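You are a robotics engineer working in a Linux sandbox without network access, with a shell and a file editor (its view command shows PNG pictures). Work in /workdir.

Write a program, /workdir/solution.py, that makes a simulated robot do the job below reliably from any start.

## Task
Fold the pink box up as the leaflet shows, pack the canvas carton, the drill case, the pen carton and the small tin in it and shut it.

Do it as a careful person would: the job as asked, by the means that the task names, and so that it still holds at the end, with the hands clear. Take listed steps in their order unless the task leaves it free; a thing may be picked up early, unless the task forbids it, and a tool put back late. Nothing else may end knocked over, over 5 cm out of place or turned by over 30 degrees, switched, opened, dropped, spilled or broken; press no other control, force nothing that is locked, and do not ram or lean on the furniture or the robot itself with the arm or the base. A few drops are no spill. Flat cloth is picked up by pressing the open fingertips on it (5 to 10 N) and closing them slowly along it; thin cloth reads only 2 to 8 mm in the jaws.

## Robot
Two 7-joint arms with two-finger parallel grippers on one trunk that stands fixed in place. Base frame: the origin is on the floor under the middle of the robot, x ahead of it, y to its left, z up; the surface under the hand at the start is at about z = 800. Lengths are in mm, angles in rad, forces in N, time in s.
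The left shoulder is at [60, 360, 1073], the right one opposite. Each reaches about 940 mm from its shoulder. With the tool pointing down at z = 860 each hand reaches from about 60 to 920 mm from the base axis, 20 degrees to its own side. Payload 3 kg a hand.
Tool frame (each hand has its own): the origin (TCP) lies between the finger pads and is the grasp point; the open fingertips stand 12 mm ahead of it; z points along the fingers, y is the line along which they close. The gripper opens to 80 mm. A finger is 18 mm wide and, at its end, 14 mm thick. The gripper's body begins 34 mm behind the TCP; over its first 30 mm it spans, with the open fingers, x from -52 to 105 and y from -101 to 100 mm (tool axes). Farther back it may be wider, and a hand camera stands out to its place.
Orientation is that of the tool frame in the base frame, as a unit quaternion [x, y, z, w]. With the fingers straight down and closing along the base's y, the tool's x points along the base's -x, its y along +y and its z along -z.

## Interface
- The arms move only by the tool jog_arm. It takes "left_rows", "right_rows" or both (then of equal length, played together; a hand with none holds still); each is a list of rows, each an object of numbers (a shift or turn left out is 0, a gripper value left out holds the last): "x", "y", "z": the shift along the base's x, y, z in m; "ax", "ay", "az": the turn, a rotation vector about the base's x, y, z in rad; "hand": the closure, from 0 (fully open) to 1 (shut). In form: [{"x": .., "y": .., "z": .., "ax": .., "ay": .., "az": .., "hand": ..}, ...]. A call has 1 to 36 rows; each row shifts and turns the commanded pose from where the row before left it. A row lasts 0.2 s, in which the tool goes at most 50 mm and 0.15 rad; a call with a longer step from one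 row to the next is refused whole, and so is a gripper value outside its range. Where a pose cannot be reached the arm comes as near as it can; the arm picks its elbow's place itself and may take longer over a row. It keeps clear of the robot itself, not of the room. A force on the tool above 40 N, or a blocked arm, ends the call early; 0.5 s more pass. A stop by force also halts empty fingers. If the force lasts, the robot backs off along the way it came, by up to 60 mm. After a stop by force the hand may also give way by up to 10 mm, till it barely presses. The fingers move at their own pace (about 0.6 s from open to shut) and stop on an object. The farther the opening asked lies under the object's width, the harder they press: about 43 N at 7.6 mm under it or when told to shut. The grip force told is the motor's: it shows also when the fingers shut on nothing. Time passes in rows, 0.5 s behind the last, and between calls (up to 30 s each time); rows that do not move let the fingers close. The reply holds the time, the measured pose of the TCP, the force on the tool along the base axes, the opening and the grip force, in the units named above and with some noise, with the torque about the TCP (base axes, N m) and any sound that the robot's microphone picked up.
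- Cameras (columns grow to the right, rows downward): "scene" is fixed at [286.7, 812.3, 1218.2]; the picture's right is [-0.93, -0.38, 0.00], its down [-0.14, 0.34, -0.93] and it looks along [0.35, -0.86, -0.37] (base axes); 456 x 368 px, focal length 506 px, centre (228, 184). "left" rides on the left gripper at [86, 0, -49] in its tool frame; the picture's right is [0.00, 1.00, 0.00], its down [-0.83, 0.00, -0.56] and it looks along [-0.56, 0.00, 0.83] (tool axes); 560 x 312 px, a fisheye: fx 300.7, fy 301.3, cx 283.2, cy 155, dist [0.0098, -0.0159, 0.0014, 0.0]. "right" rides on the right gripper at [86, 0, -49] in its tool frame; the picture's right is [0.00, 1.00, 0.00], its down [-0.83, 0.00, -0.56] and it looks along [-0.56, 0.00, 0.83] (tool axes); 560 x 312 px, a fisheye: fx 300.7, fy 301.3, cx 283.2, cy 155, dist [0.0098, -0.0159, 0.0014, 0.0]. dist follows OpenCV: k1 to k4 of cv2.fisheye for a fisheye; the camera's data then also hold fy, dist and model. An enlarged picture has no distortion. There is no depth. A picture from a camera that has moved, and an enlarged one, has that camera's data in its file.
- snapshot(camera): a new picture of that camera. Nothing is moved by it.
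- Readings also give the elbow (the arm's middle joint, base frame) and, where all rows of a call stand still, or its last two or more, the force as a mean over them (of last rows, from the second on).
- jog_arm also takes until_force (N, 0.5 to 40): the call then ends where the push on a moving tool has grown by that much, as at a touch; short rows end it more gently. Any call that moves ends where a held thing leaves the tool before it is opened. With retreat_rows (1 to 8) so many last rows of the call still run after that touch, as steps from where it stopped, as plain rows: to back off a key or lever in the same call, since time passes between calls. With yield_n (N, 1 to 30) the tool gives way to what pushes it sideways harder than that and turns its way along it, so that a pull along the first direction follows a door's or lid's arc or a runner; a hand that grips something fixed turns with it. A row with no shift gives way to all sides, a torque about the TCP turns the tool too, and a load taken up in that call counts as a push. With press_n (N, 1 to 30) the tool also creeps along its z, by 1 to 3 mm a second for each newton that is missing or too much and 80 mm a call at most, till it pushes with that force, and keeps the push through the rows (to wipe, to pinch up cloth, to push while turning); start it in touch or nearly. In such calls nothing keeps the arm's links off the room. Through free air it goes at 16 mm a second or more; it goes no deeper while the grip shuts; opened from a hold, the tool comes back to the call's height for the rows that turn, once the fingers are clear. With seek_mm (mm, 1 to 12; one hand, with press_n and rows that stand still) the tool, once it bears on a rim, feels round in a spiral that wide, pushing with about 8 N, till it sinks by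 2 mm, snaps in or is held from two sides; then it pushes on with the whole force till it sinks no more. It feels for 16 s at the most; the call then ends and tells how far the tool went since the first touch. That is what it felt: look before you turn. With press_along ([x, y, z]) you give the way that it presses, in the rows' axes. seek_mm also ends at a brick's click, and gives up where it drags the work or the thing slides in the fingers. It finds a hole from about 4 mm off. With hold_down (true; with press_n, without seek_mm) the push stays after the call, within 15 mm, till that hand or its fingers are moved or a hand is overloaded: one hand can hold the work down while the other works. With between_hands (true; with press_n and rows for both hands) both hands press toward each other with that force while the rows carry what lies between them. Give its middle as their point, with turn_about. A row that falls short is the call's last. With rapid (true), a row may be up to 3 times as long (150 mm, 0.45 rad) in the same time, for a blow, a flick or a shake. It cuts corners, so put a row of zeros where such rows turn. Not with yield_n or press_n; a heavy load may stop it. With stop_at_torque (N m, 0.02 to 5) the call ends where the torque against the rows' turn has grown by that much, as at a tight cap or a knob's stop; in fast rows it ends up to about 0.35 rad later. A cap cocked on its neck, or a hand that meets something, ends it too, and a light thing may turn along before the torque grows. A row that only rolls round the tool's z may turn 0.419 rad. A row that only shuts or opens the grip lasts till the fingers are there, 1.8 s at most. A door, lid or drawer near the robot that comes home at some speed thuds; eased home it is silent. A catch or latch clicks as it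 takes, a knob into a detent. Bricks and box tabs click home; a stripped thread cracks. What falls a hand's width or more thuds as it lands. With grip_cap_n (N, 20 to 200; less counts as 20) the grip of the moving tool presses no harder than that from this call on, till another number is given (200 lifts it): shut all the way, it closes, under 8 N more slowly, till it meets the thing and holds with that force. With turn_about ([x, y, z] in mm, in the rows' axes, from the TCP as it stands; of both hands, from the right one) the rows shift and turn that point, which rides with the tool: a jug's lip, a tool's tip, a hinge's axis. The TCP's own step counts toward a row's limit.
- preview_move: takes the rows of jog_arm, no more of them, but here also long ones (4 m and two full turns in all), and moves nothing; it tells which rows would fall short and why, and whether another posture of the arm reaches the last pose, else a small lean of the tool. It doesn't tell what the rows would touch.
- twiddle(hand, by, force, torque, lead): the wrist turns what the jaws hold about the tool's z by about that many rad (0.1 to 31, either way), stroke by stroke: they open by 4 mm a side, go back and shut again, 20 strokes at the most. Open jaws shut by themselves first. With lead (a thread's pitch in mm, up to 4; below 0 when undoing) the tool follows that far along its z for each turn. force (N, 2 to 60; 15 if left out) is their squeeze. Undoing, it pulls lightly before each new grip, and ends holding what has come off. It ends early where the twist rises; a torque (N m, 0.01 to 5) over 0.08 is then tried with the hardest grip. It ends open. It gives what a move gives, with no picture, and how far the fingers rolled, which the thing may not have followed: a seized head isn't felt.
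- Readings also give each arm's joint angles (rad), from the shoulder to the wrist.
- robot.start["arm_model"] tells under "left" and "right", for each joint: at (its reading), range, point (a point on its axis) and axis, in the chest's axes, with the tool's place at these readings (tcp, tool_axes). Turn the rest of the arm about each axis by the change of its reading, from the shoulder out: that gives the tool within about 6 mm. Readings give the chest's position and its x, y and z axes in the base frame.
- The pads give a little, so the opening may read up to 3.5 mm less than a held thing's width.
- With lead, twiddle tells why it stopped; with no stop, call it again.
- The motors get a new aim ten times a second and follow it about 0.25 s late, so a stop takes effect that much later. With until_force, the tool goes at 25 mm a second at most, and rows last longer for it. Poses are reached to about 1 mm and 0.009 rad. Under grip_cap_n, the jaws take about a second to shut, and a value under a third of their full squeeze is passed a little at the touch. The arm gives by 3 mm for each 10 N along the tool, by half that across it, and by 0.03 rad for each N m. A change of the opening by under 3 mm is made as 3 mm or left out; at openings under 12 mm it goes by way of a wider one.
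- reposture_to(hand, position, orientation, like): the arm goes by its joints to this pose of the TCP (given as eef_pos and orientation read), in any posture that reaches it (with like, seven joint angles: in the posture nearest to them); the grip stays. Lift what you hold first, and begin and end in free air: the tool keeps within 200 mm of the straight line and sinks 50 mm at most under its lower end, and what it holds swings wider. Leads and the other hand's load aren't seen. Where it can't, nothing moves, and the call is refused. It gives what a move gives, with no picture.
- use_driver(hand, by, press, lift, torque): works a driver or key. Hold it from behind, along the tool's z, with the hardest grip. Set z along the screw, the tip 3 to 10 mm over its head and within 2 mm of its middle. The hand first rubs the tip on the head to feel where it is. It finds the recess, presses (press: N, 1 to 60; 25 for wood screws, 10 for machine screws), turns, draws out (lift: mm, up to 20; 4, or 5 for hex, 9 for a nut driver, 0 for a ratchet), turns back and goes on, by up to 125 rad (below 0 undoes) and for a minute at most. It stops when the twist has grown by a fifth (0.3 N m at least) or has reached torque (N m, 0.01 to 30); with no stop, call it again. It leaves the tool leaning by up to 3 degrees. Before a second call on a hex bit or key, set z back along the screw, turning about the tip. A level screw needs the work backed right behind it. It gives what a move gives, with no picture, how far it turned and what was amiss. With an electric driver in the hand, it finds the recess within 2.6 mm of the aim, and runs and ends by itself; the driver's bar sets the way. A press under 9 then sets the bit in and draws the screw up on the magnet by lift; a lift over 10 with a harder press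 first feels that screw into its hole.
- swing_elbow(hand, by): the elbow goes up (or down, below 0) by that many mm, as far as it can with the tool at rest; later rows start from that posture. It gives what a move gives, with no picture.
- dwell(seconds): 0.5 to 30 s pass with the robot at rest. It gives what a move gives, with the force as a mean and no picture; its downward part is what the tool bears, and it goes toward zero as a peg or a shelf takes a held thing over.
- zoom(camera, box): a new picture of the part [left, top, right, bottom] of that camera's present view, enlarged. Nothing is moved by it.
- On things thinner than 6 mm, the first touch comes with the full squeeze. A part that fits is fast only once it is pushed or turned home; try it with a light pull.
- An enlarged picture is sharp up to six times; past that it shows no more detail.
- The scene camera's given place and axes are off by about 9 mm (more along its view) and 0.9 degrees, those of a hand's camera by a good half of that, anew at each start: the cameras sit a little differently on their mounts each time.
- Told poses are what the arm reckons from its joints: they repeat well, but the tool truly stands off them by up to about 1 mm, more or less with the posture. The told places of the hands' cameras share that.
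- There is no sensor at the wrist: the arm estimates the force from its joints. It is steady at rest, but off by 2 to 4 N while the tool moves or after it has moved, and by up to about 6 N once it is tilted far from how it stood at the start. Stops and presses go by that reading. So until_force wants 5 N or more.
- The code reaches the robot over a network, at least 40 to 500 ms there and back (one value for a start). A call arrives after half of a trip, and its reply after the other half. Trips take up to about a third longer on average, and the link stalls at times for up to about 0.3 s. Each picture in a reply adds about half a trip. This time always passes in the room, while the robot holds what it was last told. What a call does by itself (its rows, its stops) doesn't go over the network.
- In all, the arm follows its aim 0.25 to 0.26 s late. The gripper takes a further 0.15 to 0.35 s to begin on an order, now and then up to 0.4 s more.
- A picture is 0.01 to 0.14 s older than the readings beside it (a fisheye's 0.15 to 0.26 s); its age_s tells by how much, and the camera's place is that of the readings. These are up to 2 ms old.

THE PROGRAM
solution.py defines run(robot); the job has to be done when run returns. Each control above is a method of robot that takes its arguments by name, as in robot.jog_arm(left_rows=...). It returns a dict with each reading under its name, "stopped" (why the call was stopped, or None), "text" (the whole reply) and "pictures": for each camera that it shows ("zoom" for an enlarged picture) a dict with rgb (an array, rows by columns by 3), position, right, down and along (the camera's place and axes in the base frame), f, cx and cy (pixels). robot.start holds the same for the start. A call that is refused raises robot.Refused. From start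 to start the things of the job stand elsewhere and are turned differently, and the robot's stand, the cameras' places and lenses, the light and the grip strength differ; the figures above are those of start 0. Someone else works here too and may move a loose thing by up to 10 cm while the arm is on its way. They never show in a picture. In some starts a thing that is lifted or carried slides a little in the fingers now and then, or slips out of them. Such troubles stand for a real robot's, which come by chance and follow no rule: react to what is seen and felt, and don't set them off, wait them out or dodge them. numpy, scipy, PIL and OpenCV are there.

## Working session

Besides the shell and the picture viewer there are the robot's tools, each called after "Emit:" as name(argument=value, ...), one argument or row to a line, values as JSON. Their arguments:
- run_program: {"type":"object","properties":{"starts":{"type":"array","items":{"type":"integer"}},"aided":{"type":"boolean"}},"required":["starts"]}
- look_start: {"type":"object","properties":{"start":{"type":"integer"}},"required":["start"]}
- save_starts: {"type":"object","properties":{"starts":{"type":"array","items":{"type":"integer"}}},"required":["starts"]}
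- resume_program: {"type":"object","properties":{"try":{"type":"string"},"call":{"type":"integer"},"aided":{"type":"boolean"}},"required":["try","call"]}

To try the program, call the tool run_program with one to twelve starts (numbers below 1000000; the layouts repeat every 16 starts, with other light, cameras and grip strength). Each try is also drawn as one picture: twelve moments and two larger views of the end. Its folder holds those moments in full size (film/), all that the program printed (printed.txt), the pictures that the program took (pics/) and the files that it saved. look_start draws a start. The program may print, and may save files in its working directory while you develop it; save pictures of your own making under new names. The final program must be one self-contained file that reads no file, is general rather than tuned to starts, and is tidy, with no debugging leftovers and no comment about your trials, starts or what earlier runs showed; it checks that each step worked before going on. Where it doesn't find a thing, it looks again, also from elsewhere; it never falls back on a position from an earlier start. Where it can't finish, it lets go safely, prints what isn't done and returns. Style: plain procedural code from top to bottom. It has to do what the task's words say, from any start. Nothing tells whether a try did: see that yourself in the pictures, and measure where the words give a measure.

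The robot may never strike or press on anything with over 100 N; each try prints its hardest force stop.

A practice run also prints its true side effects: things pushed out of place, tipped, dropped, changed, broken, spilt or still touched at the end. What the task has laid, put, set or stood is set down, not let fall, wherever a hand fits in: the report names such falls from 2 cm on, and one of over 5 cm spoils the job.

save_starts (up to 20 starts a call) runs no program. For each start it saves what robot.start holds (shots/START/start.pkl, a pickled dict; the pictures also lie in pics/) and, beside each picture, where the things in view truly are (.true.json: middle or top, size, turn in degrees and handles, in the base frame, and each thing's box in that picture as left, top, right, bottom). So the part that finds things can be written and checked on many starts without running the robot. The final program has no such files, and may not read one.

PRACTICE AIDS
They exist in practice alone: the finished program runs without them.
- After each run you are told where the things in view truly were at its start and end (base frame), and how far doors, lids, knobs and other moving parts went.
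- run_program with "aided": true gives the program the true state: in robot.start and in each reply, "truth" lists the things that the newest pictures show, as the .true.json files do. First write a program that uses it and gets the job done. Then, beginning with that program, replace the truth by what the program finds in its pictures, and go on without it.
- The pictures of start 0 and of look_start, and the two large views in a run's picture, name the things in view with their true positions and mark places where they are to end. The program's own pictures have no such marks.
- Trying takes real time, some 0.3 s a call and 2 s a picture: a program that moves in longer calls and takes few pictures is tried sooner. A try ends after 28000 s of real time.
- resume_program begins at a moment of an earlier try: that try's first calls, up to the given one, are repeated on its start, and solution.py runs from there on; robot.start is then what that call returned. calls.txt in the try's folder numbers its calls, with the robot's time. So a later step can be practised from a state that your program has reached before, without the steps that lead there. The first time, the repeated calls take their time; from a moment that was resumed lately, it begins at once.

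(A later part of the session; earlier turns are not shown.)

```bash
cd /workdir && cat src/g_pack.py src/d_find.py
```

```text
# ---------------------------------------------------------------- planning a grip

HAND_BODY = np.array([(x, s * y) for x, y in ((32, 102), (105, 45), (-32, 102), (-52, 45)) for s in (1, -1)])


def footprint(centre, yaw, length, width):
    corners = np.array([(1, 1), (1, -1), (-1, -1), (-1, 1)]) * (length / 2, width / 2)
    return centre + corners @ rz(yaw)[:2, :2].T


def item_corners(name, state):
    return footprint(place_of(state), state['yaw'], ITEMS[name].length, ITEMS[name].width)


def place_of(state):
    return np.array([state['x'], state['y']])


def gap_between(a, b):
    """The gap between two convex outlines; below 0 where they overlap."""
    gaps = []
    for first, second in ((a, b), (b, a)):
        hull = cv2.convexHull(first.astype(np.float32))[:, 0]
        for side in np.roll(hull, -1, 0) - hull:
            normal = unit((side[1], -side[0]))
            gaps.append((second @ normal).min() - (first @ normal).max())
    return max(gaps)


def room_among_things(name, outline):
    others = [item_corners(other, state) for other, state in S.items.items() if other != name]
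    return min(gap_between(outline, other) for other in others + [tray_corners()])


def tray_corners():
    return footprint(place_of(S.box), S.box['yaw'], 186, 176)


def grip_point(name, state, hand, yaw):
    offset = ITEMS[name].grip if hand == 'right' else 0
    return place_of(state) - offset * np.array([cos(yaw), sin(yaw)])


def plan_grip(name, state, hand):
    """The hand's turn that leaves it most room at the thing, and that room."""
    item = ITEMS[name]
    yaws = wrap(state['yaw'], 180) + np.array([0, -180, 180]) if item.length > item.width else np.arange(-90, 91, 15)
    plans = []
    for yaw in yaws[np.abs(yaws) <= 110]:
        tcp = grip_point(name, state, hand, yaw)
        body = tcp + HAND_BODY @ (rz(yaw) @ DOWN)[:2, :2].T
        room = min(room_among_things(name, footprint(tcp, yaw, 20, item.width + 50)),
                   gap_between(body, tray_corners()),
                   max(S.leaflet[0] + 10 - body[:, 0].max(), S.leaflet[1] - 25 - body[:, 1].max()),
                   785 - np.linalg.norm(tcp - SHOULDER[hand]))
        plans.append((min(room, 12) - abs(yaw + 30 * SIDE[hand]) / 100, yaw, room))
    return max(plans)[1:]


def plan_drag(name, state):
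    """The shortest free shift that brings the thing to where a hand has room to grip it, or None."""
    for length in range(20, 121, 15):
        for direction in (180, 210, 150, 240, 120, 270, 90, 315, 45, 0):
            by = length * np.array([cos(direction), sin(direction)])
            goal = dict(state, x=state['x'] + by[0], y=state['y'] + by[1])
            start, end = item_corners(name, state), item_corners(name, goal)
            if (end[:, 0].min() > S.edge + 5 and end[:, 0].max() < S.leaflet[0] - 15
                    and room_among_things(name, np.r_[start + 0.3 * by, end]) > 4
                    and max(plan_grip(name, goal, hand)[1] for hand in HANDS) > 10):
                return by
    return None


# ---------------------------------------------------------------- handling the things

def find_on_table(name):
    """Look for a thing where it last was, then all over the table."""
    views = [(S.edge + 110, y) for y in (40, 200, -120, S.lane - 230)]
    if name in S.items:
        views.insert(0, place_of(S.items.pop(name)))
    for near in views:
        pic = look_at('right', np.array([S.edge + 110, min(near[1], 190), S.table]), 15, 380, 10)
        state = find_item(pic, name, (S.edge + 110, near[1]), (140, 210))
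        if state and gap_between(item_corners(name, state), tray_corners()) > -5:
            S.items[name] = state
            return True
    return False


def find_in_tray(name):
    """Where the thing lies in the tray, as (X, Y, turn from the Y axis), or None."""
    pic = see_box(at=(0, 0, 0), distance=310, tilt=30)
    state = find_item(pic, name, place_of(S.box), (80, 80), 3)
    if state is None:
        return None
    turn = wrap(state['yaw'] - S.box['yaw'] - 90, 180) if ITEMS[name].length > ITEMS[name].width else 0
    return (*in_box(np.r_[place_of(state), 0])[:2], turn)


def drag_item(name, by):
    """Draw a thing over the table with the shut fingertips pressed on its top."""
    state, item = S.items[name], ITEMS[name]
    hand = 'right' if np.linalg.norm(place_of(state) - SHOULDER['right']) < 780 else 'left'
    take_turn(hand)
    axes = ry(-10) @ DOWN
    start = np.r_[place_of(state) - 3 * unit(by), S.table + item.height] - axes @ (8.6, 0, 12.3)
    approach(hand, start + 90 * UP, axes, 0)
    move({hand: [(start + 8 * UP, axes)]})
    if move({hand: [(start - 8 * UP, axes)]}, step=4, until_force=6):
        move({hand: [(start - 5 * UP, axes), (start - 5 * UP + np.r_[1.1 * by, 0], axes)]}, step=8)
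    shift(hand, 90 * UP)
    state.update(x=state['x'] + by[0], y=state['y'] + by[1])


def take_turn(hand):
    """Only one hand at a time works among the things."""
    other = 'left' if hand == 'right' else 'right'
    if np.linalg.norm(S.aim[other][0] - PARK[other]) > 10:
        park(other)


def pick_up(name, hand):
    """Look at the thing from just above it, grip it gently and lift it a little."""
    item = ITEMS[name]
    take_turn(hand)
    for _ in range(3):
        state = S.items[name]
        yaw, room = plan_grip(name, state, hand)
        if room < 0:
            raise RuntimeError(f'no room to grip the {name}')
        axes = rz(yaw) @ DOWN
        approach(hand, np.r_[grip_point(name, state, hand, yaw), S.table + 130], axes, 80)
        seen = find_item(take_picture(hand), name, place_of(state), (40, 40))
        if seen is None:
            raise RuntimeError(f'the {name} is no longer where it was')
        S.items[name] = seen
        if np.linalg.norm(place_of(seen) - place_of(state)) < 8 and abs(plan_grip(name, seen, hand)[0] - yaw) < 20:
            break
    yaw, room = plan_grip(name, seen, hand)
    if room < -4:
        raise RuntimeError(f'no room to grip the {name}')
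    position, axes = np.r_[grip_point(name, seen, hand, yaw), S.table + GRIP_HEIGHT], rz(yaw) @ DOWN
    move({hand: [(position + 85 * UP, axes, item.width + 18), (position + 24 * UP, axes)]}, step=25, turn=0.148)
    if move({hand: [(position, axes)]}, step=6, until_force=8):
        raise RuntimeError(f'the fingers have come down on the {name}')
    set_jaws(hand, 0, grip_cap_n=20)
    if abs(opening(hand) - item.width) > 5:
        raise RuntimeError(f'the fingers have missed the {name}')
    S.load = hand, name
    shift(hand, CARRY_HEIGHT * UP, step=12)


def carry(way):
    hand, name = S.load
    move({hand: way}, step=25, turn=0.11)
    if abs(opening(hand) - ITEMS[name].width) > 5:
        raise RuntimeError(f'the {name} has slipped')


def set_down(lowest):
    """Lower the held thing till it stands, and open the fingers."""
    hand, name = S.load
    position, axes = S.aim[hand]
    move({hand: [(np.r_[position[:2], min(position[2], lowest + 26)], axes)]}, step=20)
    move({hand: [(np.r_[position[:2], lowest], axes)]}, step=5, until_force=7)
    S.load = None
    set_jaws(hand, ITEMS[name].width + 6, grip_cap_n=200)


def hand_over(name):
    """The left hand brings a far thing within the right hand's reach."""
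    spots = [dict(x=S.edge + x, y=y, yaw=0.) for y in np.arange(-20, 141, 40) for x in (100, 80, 120)]
    spot = max(spots, key=lambda s: min(25, plan_grip(name, s, 'right')[1], plan_grip(name, s, 'left')[1],
                                        room_among_things(name, item_corners(name, s))))
    pick_up(name, 'left')
    position, axes = S.aim['left']
    midway = np.array([S.edge + 85, (position[1] + spot['y']) / 2, position[2]])
    carry([(midway, axes), (np.r_[place_of(spot), position[2]], DOWN)])
    set_down(S.table + GRIP_HEIGHT - 1)
    shift('left', 100 * UP)
    S.items[name] = spot


def shove(name, x, y):
    """With shut fingers, push a thing that lies at (x, y) in the tray to its side wall."""
    item = ITEMS[name]
    s, axes = np.sign(item.shove), box_axes() @ rz(90) @ DOWN
    begin, end = x - s * (item.width / 2 + 21), item.slot[0] + item.shove - s * (item.width / 2 + 11.5)
    move({'right': [(world((begin, y, max(46, in_box(S.aim['right'][0])[2]))), axes)]})
    set_jaws('right', 0)
    move({'right': [(world((begin, y, 46)), axes)]})
    if not move({'right': [(world((begin, y, 25)), axes)]}, step=6, until_force=8):
        move({'right': [(world((end, y, 25)), axes), (world((end - 4 * s, y, 29)), axes)]}, step=8)


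def put_in_tray(name):
    item = ITEMS[name]
    pick_up(name, 'right')
    position, axes = S.aim['right']
    inside = box_axes() @ rz(90) @ DOWN
    staging = np.r_[S.edge + 90, S.box['y'] + 200, position[2]]
    slot = world((item.slot[0], item.slot[1] - item.grip, GRIP_HEIGHT + 70))
    halfway = rz((hand_yaw(axes) + hand_yaw(inside)) / 2) @ DOWN
    carry([(staging, axes), (staging, halfway), (staging, inside)])
    carry([(np.r_[staging[:2], slot[2]], inside), (slot, inside)])
    set_down(S.table + GRIP_HEIGHT + 3)
    del S.items[name]
    if item.shove:
        shift('right', 22 * UP)
        shove(name, *item.slot)
    shift('right', 90 * UP)


def lies_well(name, x, y, turn):
    """Whether the thing leaves the wings and the flap their room, and the middle of the tray free."""
    item = ITEMS[name]
    corners = footprint(np.array([x, y]), 90 + turn, item.length, item.width)
    inside = np.abs(corners[:, 0]).max() < 85.5 and -85 < corners[:, 1].min() and corners[:, 1].max() < 75
    return inside and (not item.shove or abs(x) > abs(item.slot[0] + item.shove) - 4)


def next_move(waiting):
    """The simplest thing to do next: into the tray, over to the right hand, or out of a tight place."""
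    ready = [name for name in waiting if name != 'canvas carton'] or waiting
    ready.sort(key=lambda name: S.items[name]['y'])
    for hand, action in (('right', put_in_tray), ('left', hand_over)):
        for name in ready:
            if plan_grip(name, S.items[name], hand)[1] > 3:
                return name, action
    for name in ready + waiting:
        by = plan_drag(name, S.items[name])
        if by is not None:
            return name, lambda name: drag_item(name, by)
    raise RuntimeError('no room to grip ' + ' or '.join('the ' + name for name in ready))


def drop_load():
    """After trouble: put down what is still held, and take the hands up."""
    if S.load:
        hand, name = S.load
        S.aim[hand] = position, _ = measured(hand)
        over_tray = gap_between(footprint(position[:2], 0, 2, 2), tray_corners()) < 0
        if opening(hand) > ITEMS[name].width - 8:
            set_down(S.table + GRIP_HEIGHT + (3 if over_tray else -1))
        S.load = None
    for hand in HANDS:
        if S.aim[hand][0][2] < S.table + 110:
            set_jaws(hand, opening(hand) + 6, grip_cap_n=200)
            shift(hand, (S.table + 130 - S.aim[hand][0][2]) * UP, exact=False)


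def pack():
    waiting = list(ITEMS)
    place_tray(100, 0, (0, -60, 0), slack=12)
    for _ in range(20):
        take_turn('right')
        pic = look_at('right', np.array([S.edge + 110, 110, S.table]), 10, 420, 10)
        for name in list(waiting):
            state = find_item(pic, name, (S.edge + 110, 130), (140, 300))
            if state:
                S.items[name] = state
        for name in [name for name in waiting if name not in S.items]:
            if not find_on_table(name):
                raise RuntimeError(f'the {name} is not to be seen')
        name, action = next_move(waiting)
        try:
            action(name)
        except RuntimeError as trouble:
            print(f'pack the {name}: {trouble}')
            drop_load()
            S.items.pop(name, None)
        if name not in S.items:
            take_turn('right')
            place = find_in_tray(name)
            for _ in range(2):
                if place and ITEMS[name].shove and not lies_well(name, *place):
                    approach('right', world((place[0], place[1], 110)), box_axes() @ rz(90) @ DOWN, 0)
                    shove(name, *place[:2])
                    shift('right', 90 * UP)
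                    place = find_in_tray(name)
            if place:
                print(name, np.round(place, 1), lies_well(name, *place))
                waiting.remove(name)
        if not waiting:
            return
    raise RuntimeError('could not pack ' + ' or '.join('the ' + name for name in waiting))

# ---------------------------------------------------------------- finding things in a picture

# seen: the faces that show the thing's colour; edged: those whose edges are sharp enough to measure.
# slot: where in the box it is let down; shove: how far it is then pushed toward a side wall;
# grip: how far from its middle it is held.
ITEMS = {
    'drill case': SimpleNamespace(
        length=85, width=52, height=20, colour=rainbow, seen=level_face(rectangle(74, 41.5), 20),
        edged=level_face(rectangle(74, 41.5), 20), slot=(30, 24), shove=23, grip=0),
    'small tin': SimpleNamespace(
        length=45, width=45, height=19, colour=crimson, seen=level_face(disc(15.2), 19),
        edged=level_face(disc(15.2), 19), slot=(33, -50), shove=25, grip=0),
    'pen carton': SimpleNamespace(
        length=125, width=26, height=18, colour=blue, seen=carton_faces(125, 26, 18),
        edged=level_face(rectangle(125, 26), 18), slot=(-43, -4), shove=-23, grip=0),
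    'canvas carton': SimpleNamespace(
        length=130, width=45, height=20, colour=green, seen=carton_faces(130, 45, 20),
        edged=carton_faces(130, 45, 20), slot=(-9, -6), shove=0, grip=26),
}


def find_item(pic, name, near, reach, z=0.):
    """Place and turn of a thing that lies z over the table within reach of a point, or None."""
    item = ITEMS[name]
    state = dict(x=near[0], y=near[1], yaw=0., z=z)
    yaws = np.arange(0, 180, 6) if item.length > item.width else [0.]
    if name == 'drill case':
        stripe = level_face(rectangle(18, 41.5), item.height)
        state, score = search(pic, yellow(pic)[1], lambda _: stripe, state, reach, yaws, item.height, 2)
        if score < 0.45:
            return None
        reach, yaws = (16, 16), state['yaw'] + np.arange(-12, 13, 4)
    strength, sure = item.colour(pic)
    state, score = search(pic, sure, lambda _: item.seen, state, reach, yaws, item.height, 2)
    if score < 0.55:
        return None
    state, _ = fit([(pic, strength)], lambda _: item.edged, state, dict(x=2, y=2, yaw=3), (4, 3, 3))
    return dict(state, score=score)


def find_table_edge(pics, near):
    """The table's front edge as (x at near's y, slope): the light line that stays put between views."""
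    ridges, counts = 0, 0
    for pic in pics:
        grey = np.log(channels(pic).mean(0) + 12)
        free = pic['clear'] * (cv2.dilate(pink(pic)[1], np.ones((7, 7), np.uint8)) < 0.3)
        top, xs, ys = top_view(pic, grey, (near[0] - 190, near[1]), (160, 450), S.table, 2)
        seen = top_view(pic, free.astype(np.float32), (near[0] - 190, near[1]), (160, 450), S.table, 2)[0]
        seen = cv2.erode(seen, np.ones((9, 1), np.uint8), borderValue=0) > 0.9
        top = cv2.blur(top, (9, 1))
        ridge = np.clip(top - np.roll(top, 3, 0), 0, 0.3) + np.clip(top - np.roll(top, -3, 0), -0.05, 0.15)
        ridges, counts = ridges + ridge * seen, counts + seen
    best = (-np.inf, None, None)
    for slope in np.arange(-0.08, 0.081, 0.004):
        rows = np.clip(np.arange(len(xs))[:, None] + np.round(slope * (ys - near[1]) / 2).astype(int), 0, len(xs) - 1)
        score = np.take_along_axis(ridges, rows, 0).sum(1) / (np.take_along_axis(counts, rows, 0).sum(1) + 150)
        if score.max() > best[0]:
            best = score.max(), xs[np.argmax(score)], slope
    return best


def find_leaflet(pic, edge):
    """The x of the standing leaflet's front foot and the y of its right end, or None."""
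    grey = channels(pic).mean(0)
    light = (grey > max(70, 0.55 * np.percentile(grey, 98))) & (pink(pic)[1] < 0.5)
    top, xs, ys = top_view(pic, light * pic['clear'], (edge + 230, 80), (110, 340), S.table, 2)
    top = cv2.morphologyEx((top > 0.5).astype(np.uint8), cv2.MORPH_OPEN, np.ones((3, 3), np.uint8))
    _, labels, stats, _ = cv2.connectedComponentsWithStats(top)
    if len(stats) < 2 or stats[1:, cv2.CC_STAT_WIDTH].max() < 100:
        return None
    sheet = labels == 1 + np.argmax(stats[1:, cv2.CC_STAT_WIDTH])
    foot = np.median(xs[np.argmax(sheet, 0)][sheet.any(0)])
    return foot, ys[sheet[(xs > foot - 4) & (xs < foot + 30)].any(0)].min()


def find_box(pic, state, unknown, loose):
    """Fit the box to a picture, beginning with the state expected.

    unknown gives for some creases all the angles to be tried; the loose ones may be a little off.
    Returns the state and the share of its outline that fits.
    """
    strength, sure = pink(pic)
    votes = (2 * sure - 1) * pic['clear']
    near, score = search(pic, sure, box_faces, state, (18, 18), state['yaw'] + np.arange(-4, 5, 2), 3, 3)
    if score < 0.8 * pic['clear'][silhouette(pic, box_faces, near) > 0].mean():
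        far, far_score = search(pic, sure, box_faces, state, (150, 150), state['yaw'] + np.arange(-45, 46, 3), 3, 4)
        if far_score > score + 0.04:
            near = far
    state = fit([(pic, strength)], box_faces, near, dict(x=5, y=5, yaw=2), (6, 4))[0]
    for _ in range(2 if len(unknown) > 1 else 1):
        for name, angles in unknown.items():
            scores = [np.sum(votes * silhouette(pic, box_faces, {**state, name: a})) - abs(a - state[name])
                      for a in angles]
            state[name] = float(angles[np.argmax(scores)])
    spread = {'x': 5, 'y': 5, 'yaw': 2, **{name: 1.5 for name in loose}, **{name: 5 for name in unknown}}
    return fit([(pic, strength)], box_faces, state, spread, (5, 4, 3))
```

```bash
cd /workdir && cat src/c_vision.py; cat dev/sm.sh dev/lg.sh dev/ed.py; ls runs | tail -12
```

```text
# ---------------------------------------------------------------- cameras

def camera_pose(pic, mount=None):
    """The camera's place and axes, put right by what is known of its mount."""
    mount = S.mount[pic['hand']] if mount is None else mount
    axes = np.c_[pic['right'], pic['down'], pic['along']]
    return pic['position'] + axes @ mount[:3], axes @ Rotation.from_rotvec(np.radians(mount[3:])).as_matrix()


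def project(pic, points, mount=None):
    place, axes = camera_pose(pic, mount)
    x, y, z = ((np.atleast_2d(points) - place) @ axes).T
    r = np.maximum(np.hypot(x, y), 1e-9)
    t = np.minimum(np.arctan2(r, z), 1.6)
    k = pic['dist']
    scale = t * (1 + k[0] * t ** 2 + k[1] * t ** 4 + k[2] * t ** 6 + k[3] * t ** 8) / r
    return np.c_[pic['cx'] + pic['f'] * x * scale, pic['cy'] + pic['fy'] * y * scale]


def sample(image, pixels):
    pixels = pixels.astype(np.float32)
    return cv2.remap(image, pixels[..., 0], pixels[..., 1], cv2.INTER_LINEAR, borderValue=0)


def fill(image, polygon, value=1):
    cv2.fillPoly(image, [np.round(np.clip(polygon, -4000, 4000) * 8).astype(np.int32)], value, shift=3)


def clear_of_hands(pic):
    """1 where neither hand hides the view."""
    hidden = np.zeros(pic['rgb'].shape[:2], np.uint8)
    for hand in HANDS:
        tcp, axes = measured(hand)
        gap = S.reply[hand + '_gripper_width'] / 2
        parts = [[(x, s * (gap + y), z) for x in (-12, 14) for z, thick in ((17, 17), (-16, 24), (-45, 40))
                  for y in (-2, thick)] for s in (1, -1)]
        if hand != pic['hand']:
            parts.append([(x, y, z) for x in (-35, 35) for y in (-104, 104) for z in (-32, -130)])
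            parts.append([(x, y, z) for x in (-55, 110) for y in (-45, 45) for z in (-32, -220)])
        for part in parts:
            points = tcp + np.array(part) @ axes.T
            if np.min((points - pic['position']) @ pic['along']) > 5:
                fill(hidden, cv2.convexHull(project(pic, points).astype(np.float32))[:, 0])
    return 1 - cv2.dilate(hidden, np.ones((9, 9), np.uint8)).astype(np.float32)


def top_view(pic, image, centre, half, height, pitch):
    """The image as it falls on a level plane; rows run along x and columns along y."""
    xs = centre[0] + np.arange(-half[0], half[0] + 1e-6, pitch)
    ys = centre[1] + np.arange(-half[1], half[1] + 1e-6, pitch)
    x, y = np.meshgrid(xs, ys, indexing='ij')
    pixels = project(pic, np.c_[x.ravel(), y.ravel(), np.full(x.size, height)])
    return sample(image, pixels.reshape(x.shape + (2,))), xs, ys


# ---------------------------------------------------------------- colours

def channels(pic):
    return np.moveaxis(cv2.GaussianBlur(pic['rgb'].astype(np.float32), (0, 0), 0.7), 2, 0)


def ramp(value, low, high):
    return np.clip((value - low) / (high - low), 0, 1)


def closed(sure):
    """Print and specks on a coloured face count as that colour."""
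    return cv2.morphologyEx(sure, cv2.MORPH_CLOSE, np.ones((5, 5), np.uint8))


def pink(pic):
    """Like each colour below: how strong it is at each pixel, and how sure it is to be there (0 to 1)."""
    r, g, b = channels(pic)
    strength = (r - g) + 0.7 * (b - g)
    return strength, ramp(strength, 14, 30) * ramp(strength / (r + 10), 0.10, 0.18) * ramp(b / (r + 1), 0.45, 0.58)


def green(pic):
    r, g, b = channels(pic)
    strength = g - np.maximum(r, b)
    return strength, closed(ramp(strength / (g + 15), 0.04, 0.14))


def blue(pic):
    r, g, b = channels(pic)
    glare = ramp(b, 190, 225) * ramp(b - r, -6, 0)
    return b - 0.8 * r, closed(np.maximum(ramp((b - np.maximum(r, 0.9 * g)) / (b + 15), 0.12, 0.22), glare))


def yellow(pic):
    r, g, b = channels(pic)
    strength = np.minimum(r, g) - b
    return strength, ramp(strength / (r + 30), 0.25, 0.4)


def rainbow(pic):
    rgb = channels(pic)
    strength = 100 * (rgb.max(0) - rgb.min(0)) / (rgb.max(0) + 20)
    return strength, closed(ramp(strength, 28, 42))


def crimson(pic):
    r, g, b = channels(pic)
    strength = 100 * (r - g) / (r + 25)
    return strength, closed(ramp(strength, 38, 50) * ramp((b - g) / (np.abs(r - g) + 1), 0.0, 0.1))


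# ---------------------------------------------------------------- fitting a shape to pictures

def placed_faces(shape, state, eye):
    """The outline of each face on the side that the eye sees: points, outward directions, corner flags."""
    turn, base = rz(state['yaw']), np.array([state['x'], state['y'], S.table + state.get('z', 0)])
    faces = []
    for (points, outward, is_corner), axes, origin, half in shape(state):
        axes, origin = turn @ axes, base + turn @ origin
        origin = origin + axes[:, 2] * half * np.sign((eye - origin) @ axes[:, 2])
        faces.append((origin + points @ axes.T, outward @ axes.T, is_corner))
    return faces


def silhouette(pic, shape, state):
    mask = np.zeros(pic['rgb'].shape[:2], np.uint8)
    for points, _, _ in placed_faces(shape, state, pic['position']):
        fill(mask, project(pic, points))
    return mask


def search(pic, sure, shape, state, reach, yaws, level, pitch):
    """The place and turn, within reach, at which the shape covers its colour best; and how well (0 to 1)."""
    eye = camera_pose(pic)[0]
    height = S.table + state.get('z', 0) + level
    centre = np.array([state['x'], state['y']])
    shadows = []
    for yaw in yaws:
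        faces = placed_faces(shape, dict(state, yaw=yaw), eye)
        shadows.append([(eye + (p - eye) * ((height - eye[2]) / (p[:, 2:] - eye[2])))[:, :2] - centre
                        for p, _, _ in faces])
    n = int(max(np.abs(p).max() for polygons in shadows for p in polygons) / pitch) + 5
    m = np.ceil(np.array(reach) / pitch).astype(int)
    votes, _, _ = top_view(pic, (2 * sure - 1) * pic['clear'], centre, (n + m) * pitch, height, pitch)
    best = (-np.inf, state)
    for yaw, polygons in zip(yaws, shadows):
        mask = np.zeros((2 * n + 1, 2 * n + 1), np.uint8)
        for polygon in polygons:
            fill(mask, polygon[:, ::-1] / pitch + n)
        rim = cv2.dilate(mask, np.ones((9, 9), np.uint8)) - mask
        template = mask.astype(np.float32) - rim * min(1, mask.sum() / rim.sum())
        scores = cv2.matchTemplate(votes, template.astype(np.float32), cv2.TM_CCORR) / np.abs(template).sum()
        i, j = np.unravel_index(np.argmax(scores), scores.shape)
        if scores[i, j] > best[0]:
            best = scores[i, j], dict(state, x=centre[0] + (i - m[0]) * pitch, y=centre[1] + (j - m[1]) * pitch, yaw=yaw)
    return best[1], best[0]


def find_edges(pic, strength, shape, state, reach):
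    """For the points on the shape's silhouette: which they are, their normals and where the colour ends."""
    faces = placed_faces(shape, state, pic['position'])
    points, outward, is_corner = (np.concatenate(part) for part in zip(*faces))
    pixels = project(pic, points)
    along = np.concatenate([np.roll(p, -1, 0) - p for p, _, _ in faces])
    tangent = project(pic, points + 0.2 * along) - pixels
    normal = tangent[:, ::-1] * [1, -1] / np.maximum(np.linalg.norm(tangent, axis=1), 1e-6)[:, None]
    normal *= np.sign(np.sum(normal * (project(pic, points + outward) - pixels), 1))[:, None]
    steps = np.arange(-reach - 2, reach + 2.01, 0.5)
    lines = pixels[:, None] + steps[None, :, None] * normal[:, None]
    inside = sample(silhouette(pic, shape, state).astype(np.float32), lines)
    edge_on = np.zeros(strength.shape, np.uint8)
    for (rim, out, _), (_, _, _, thickness) in zip(faces, shape(state)):
        if thickness and abs(unit(np.cross(rim[1] - rim[0], out[0])) @ unit(rim.mean(0) - pic['position'])) < 0.16:
            fill(edge_on, project(pic, rim))
    edge_on = sample(cv2.dilate(edge_on, np.ones((3, 3), np.uint8)).astype(np.float32), pixels[:, None])[:, 0] > 0.1
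    usable = (~is_corner & ~edge_on & (sample(pic['clear'], lines).min(1) > 0.9)
              & (inside[:, steps >= 2].max(1) < 0.5) & (inside[:, np.abs(steps + 2.5) < 0.6].min(1) > 0.5))
    profile = sample(strength, lines)
    drop = (profile[:, :-4] - profile[:, 4:])
    peak = np.argmax(drop[:, 2:-2], 1) + 2
    window = np.clip(peak[:, None] + np.arange(-3, 4), 0, drop.shape[1] - 1)
    weight = np.maximum(np.take_along_axis(drop, window, 1), 0) ** 2 + 1e-9
    offset = np.sum(weight * steps[window + 2], 1) / weight.sum(1)
    found = usable & (drop.max(1) > 8)
    return np.flatnonzero(found), normal[found], pixels[found] + offset[found, None] * normal[found], usable.sum()


def fit(views, shape, state, spread, reaches=(8, 4, 3, 3)):
    """Move the shape till its silhouette lies on the colour's edges in all views (picture, strength).

    spread names what may change and by about how much: entries of the state, or the six numbers
    of a camera's mount as (hand, index).  Returns the state and the share of the outline that fits.
    """
    state = dict(state, swell=state.get('swell', 0.))
    spread = dict(spread, swell=0.5)
    names = list(spread)
    sigma = np.array([spread[name] for name in names])

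    def unpack(values):
        trial, mounts = dict(state), {hand: S.mount[hand].copy() for hand in HANDS}
        for name, value in zip(names, values):
            if isinstance(name, tuple):
                mounts[name[0]][name[1]] = value
            else:
                trial[name] = value
        return trial, mounts

    def misses(values):
        trial, mounts = unpack(values)
        parts = []
        for (pic, _), (index, normal, seen, _) in zip(views, edges):
            points = np.concatenate([p for p, _, _ in placed_faces(shape, trial, pic['position'])])[index]
            parts.append(np.sum((project(pic, points, mounts[pic['hand']]) - seen) * normal, 1) + trial['swell'])
        return np.concatenate(parts)

    prior = np.array([S.mount[n[0]][n[1]] if isinstance(n, tuple) else state[n] for n in names], float)
    values = prior.copy()
    for reach in reaches:
        edges = [find_edges(pic, strength, shape, state, reach) for pic, strength in views]
        miss = misses(values)
        slope = np.stack([(misses(values + step) - miss) / 0.05 for step in 0.05 * np.eye(len(names))], 1)
        change = np.zeros(len(names))
        for scale in np.geomspace(reach, reach / 5, 6):
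            weight = 1 / (1 + ((miss + slope @ change) / scale) ** 2) ** 2
            normal_matrix = slope.T @ (slope * weight[:, None]) + np.diag(sigma ** -2.)
            change = -np.linalg.solve(normal_matrix, slope.T @ (weight * miss) + (values - prior) / sigma ** 2)
        values += change
        state, S.mount = unpack(values)
    return state, np.sum(np.abs(miss + slope @ change) < 1.2) / max(20, sum(e[3] for e in edges))

#!/bin/bash
# sm.sh glob: short summary (prints, extra-text calls except benign, weak fits)
for d in $(ls -d /workdir/runs/$1*); do echo "--- $d $(grep '^==' $d/log.txt | sed -E 's/== ([0-9]+|end).* call /\1:/' | tr '\n' ' ')"; python3 - $d/log.txt <<'P'
import sys,re
for l in open(sys.argv[1]):
    l=re.sub(r' J \[[^]]*\]','',l.rstrip())
    if l[:1] in '#=': continue
    if l[:1]=='@':
        m=re.search(r'cov (\S+)(?: err (\S+),(\S+),(\S+))?',l); e=[abs(float(x or 0)) for x in m.groups()]
        bad=any(abs(int(a)-int(b))>5 for a,b in re.findall(r'=(-?\d+)\((-?\d+)\)',l))
        if e[0]>.72 and max(e[1:3])<2.6 and e[3]<1.6 and not bad: continue
    if l[:1]=='i':
        m=re.search(r' s (\S+)(?: err (\S+),(\S+),(\S+))?',l)
        if m and float(m.group(1))>.6 and (m.group(2) is None or max(abs(float(m.group(2))),abs(float(m.group(3))))<3.5): continue
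    if l[:1]=='!' and ('as was asked' in l and re.search('feel_table|set_down|drag_item',l) or l.endswith('heard: click, click')): continue
    if l[:1]=='P' and l.endswith('True'): continue
    print(l.replace('the commanded pose is now the measured one','').replace('(the readings are from after the stop)','').replace('out of reach, approached as far as the arm can','OOR')[:200])
P
done
#!/bin/bash
# lg.sh [glob] [grep pattern to drop]: print log of run(s)
for d in $(ls -d /workdir/runs/${1:-$(ls /workdir/runs | tail -1)}*); do echo "--- $d"; grep -vE "${2:-^#}" $d/log.txt | sed -E 's/ J \[[^]]*\]//g' | cut -c1-${W:-220}; done
def sub(p,*pairs):
    p='/workdir/src/'+p; s=open(p).read()
    for a,b in pairs:
        assert s.count(a)==1,(p,a,s.count(a)); s=s.replace(a,b)
    open(p,'w').write(s)
def between(p,a,b,new):
    p='/workdir/src/'+p; s=open(p).read(); i=s.index(a); j=s.index(b,i) if b else len(s)
    open(p,'w').write(s[:i]+new+s[j:])
043_start2
043_start8
044_start13
045_start10
046_start10
047_start10
048_start10
049_start10
050_start1
050_start4
050_start5
050_start9
```

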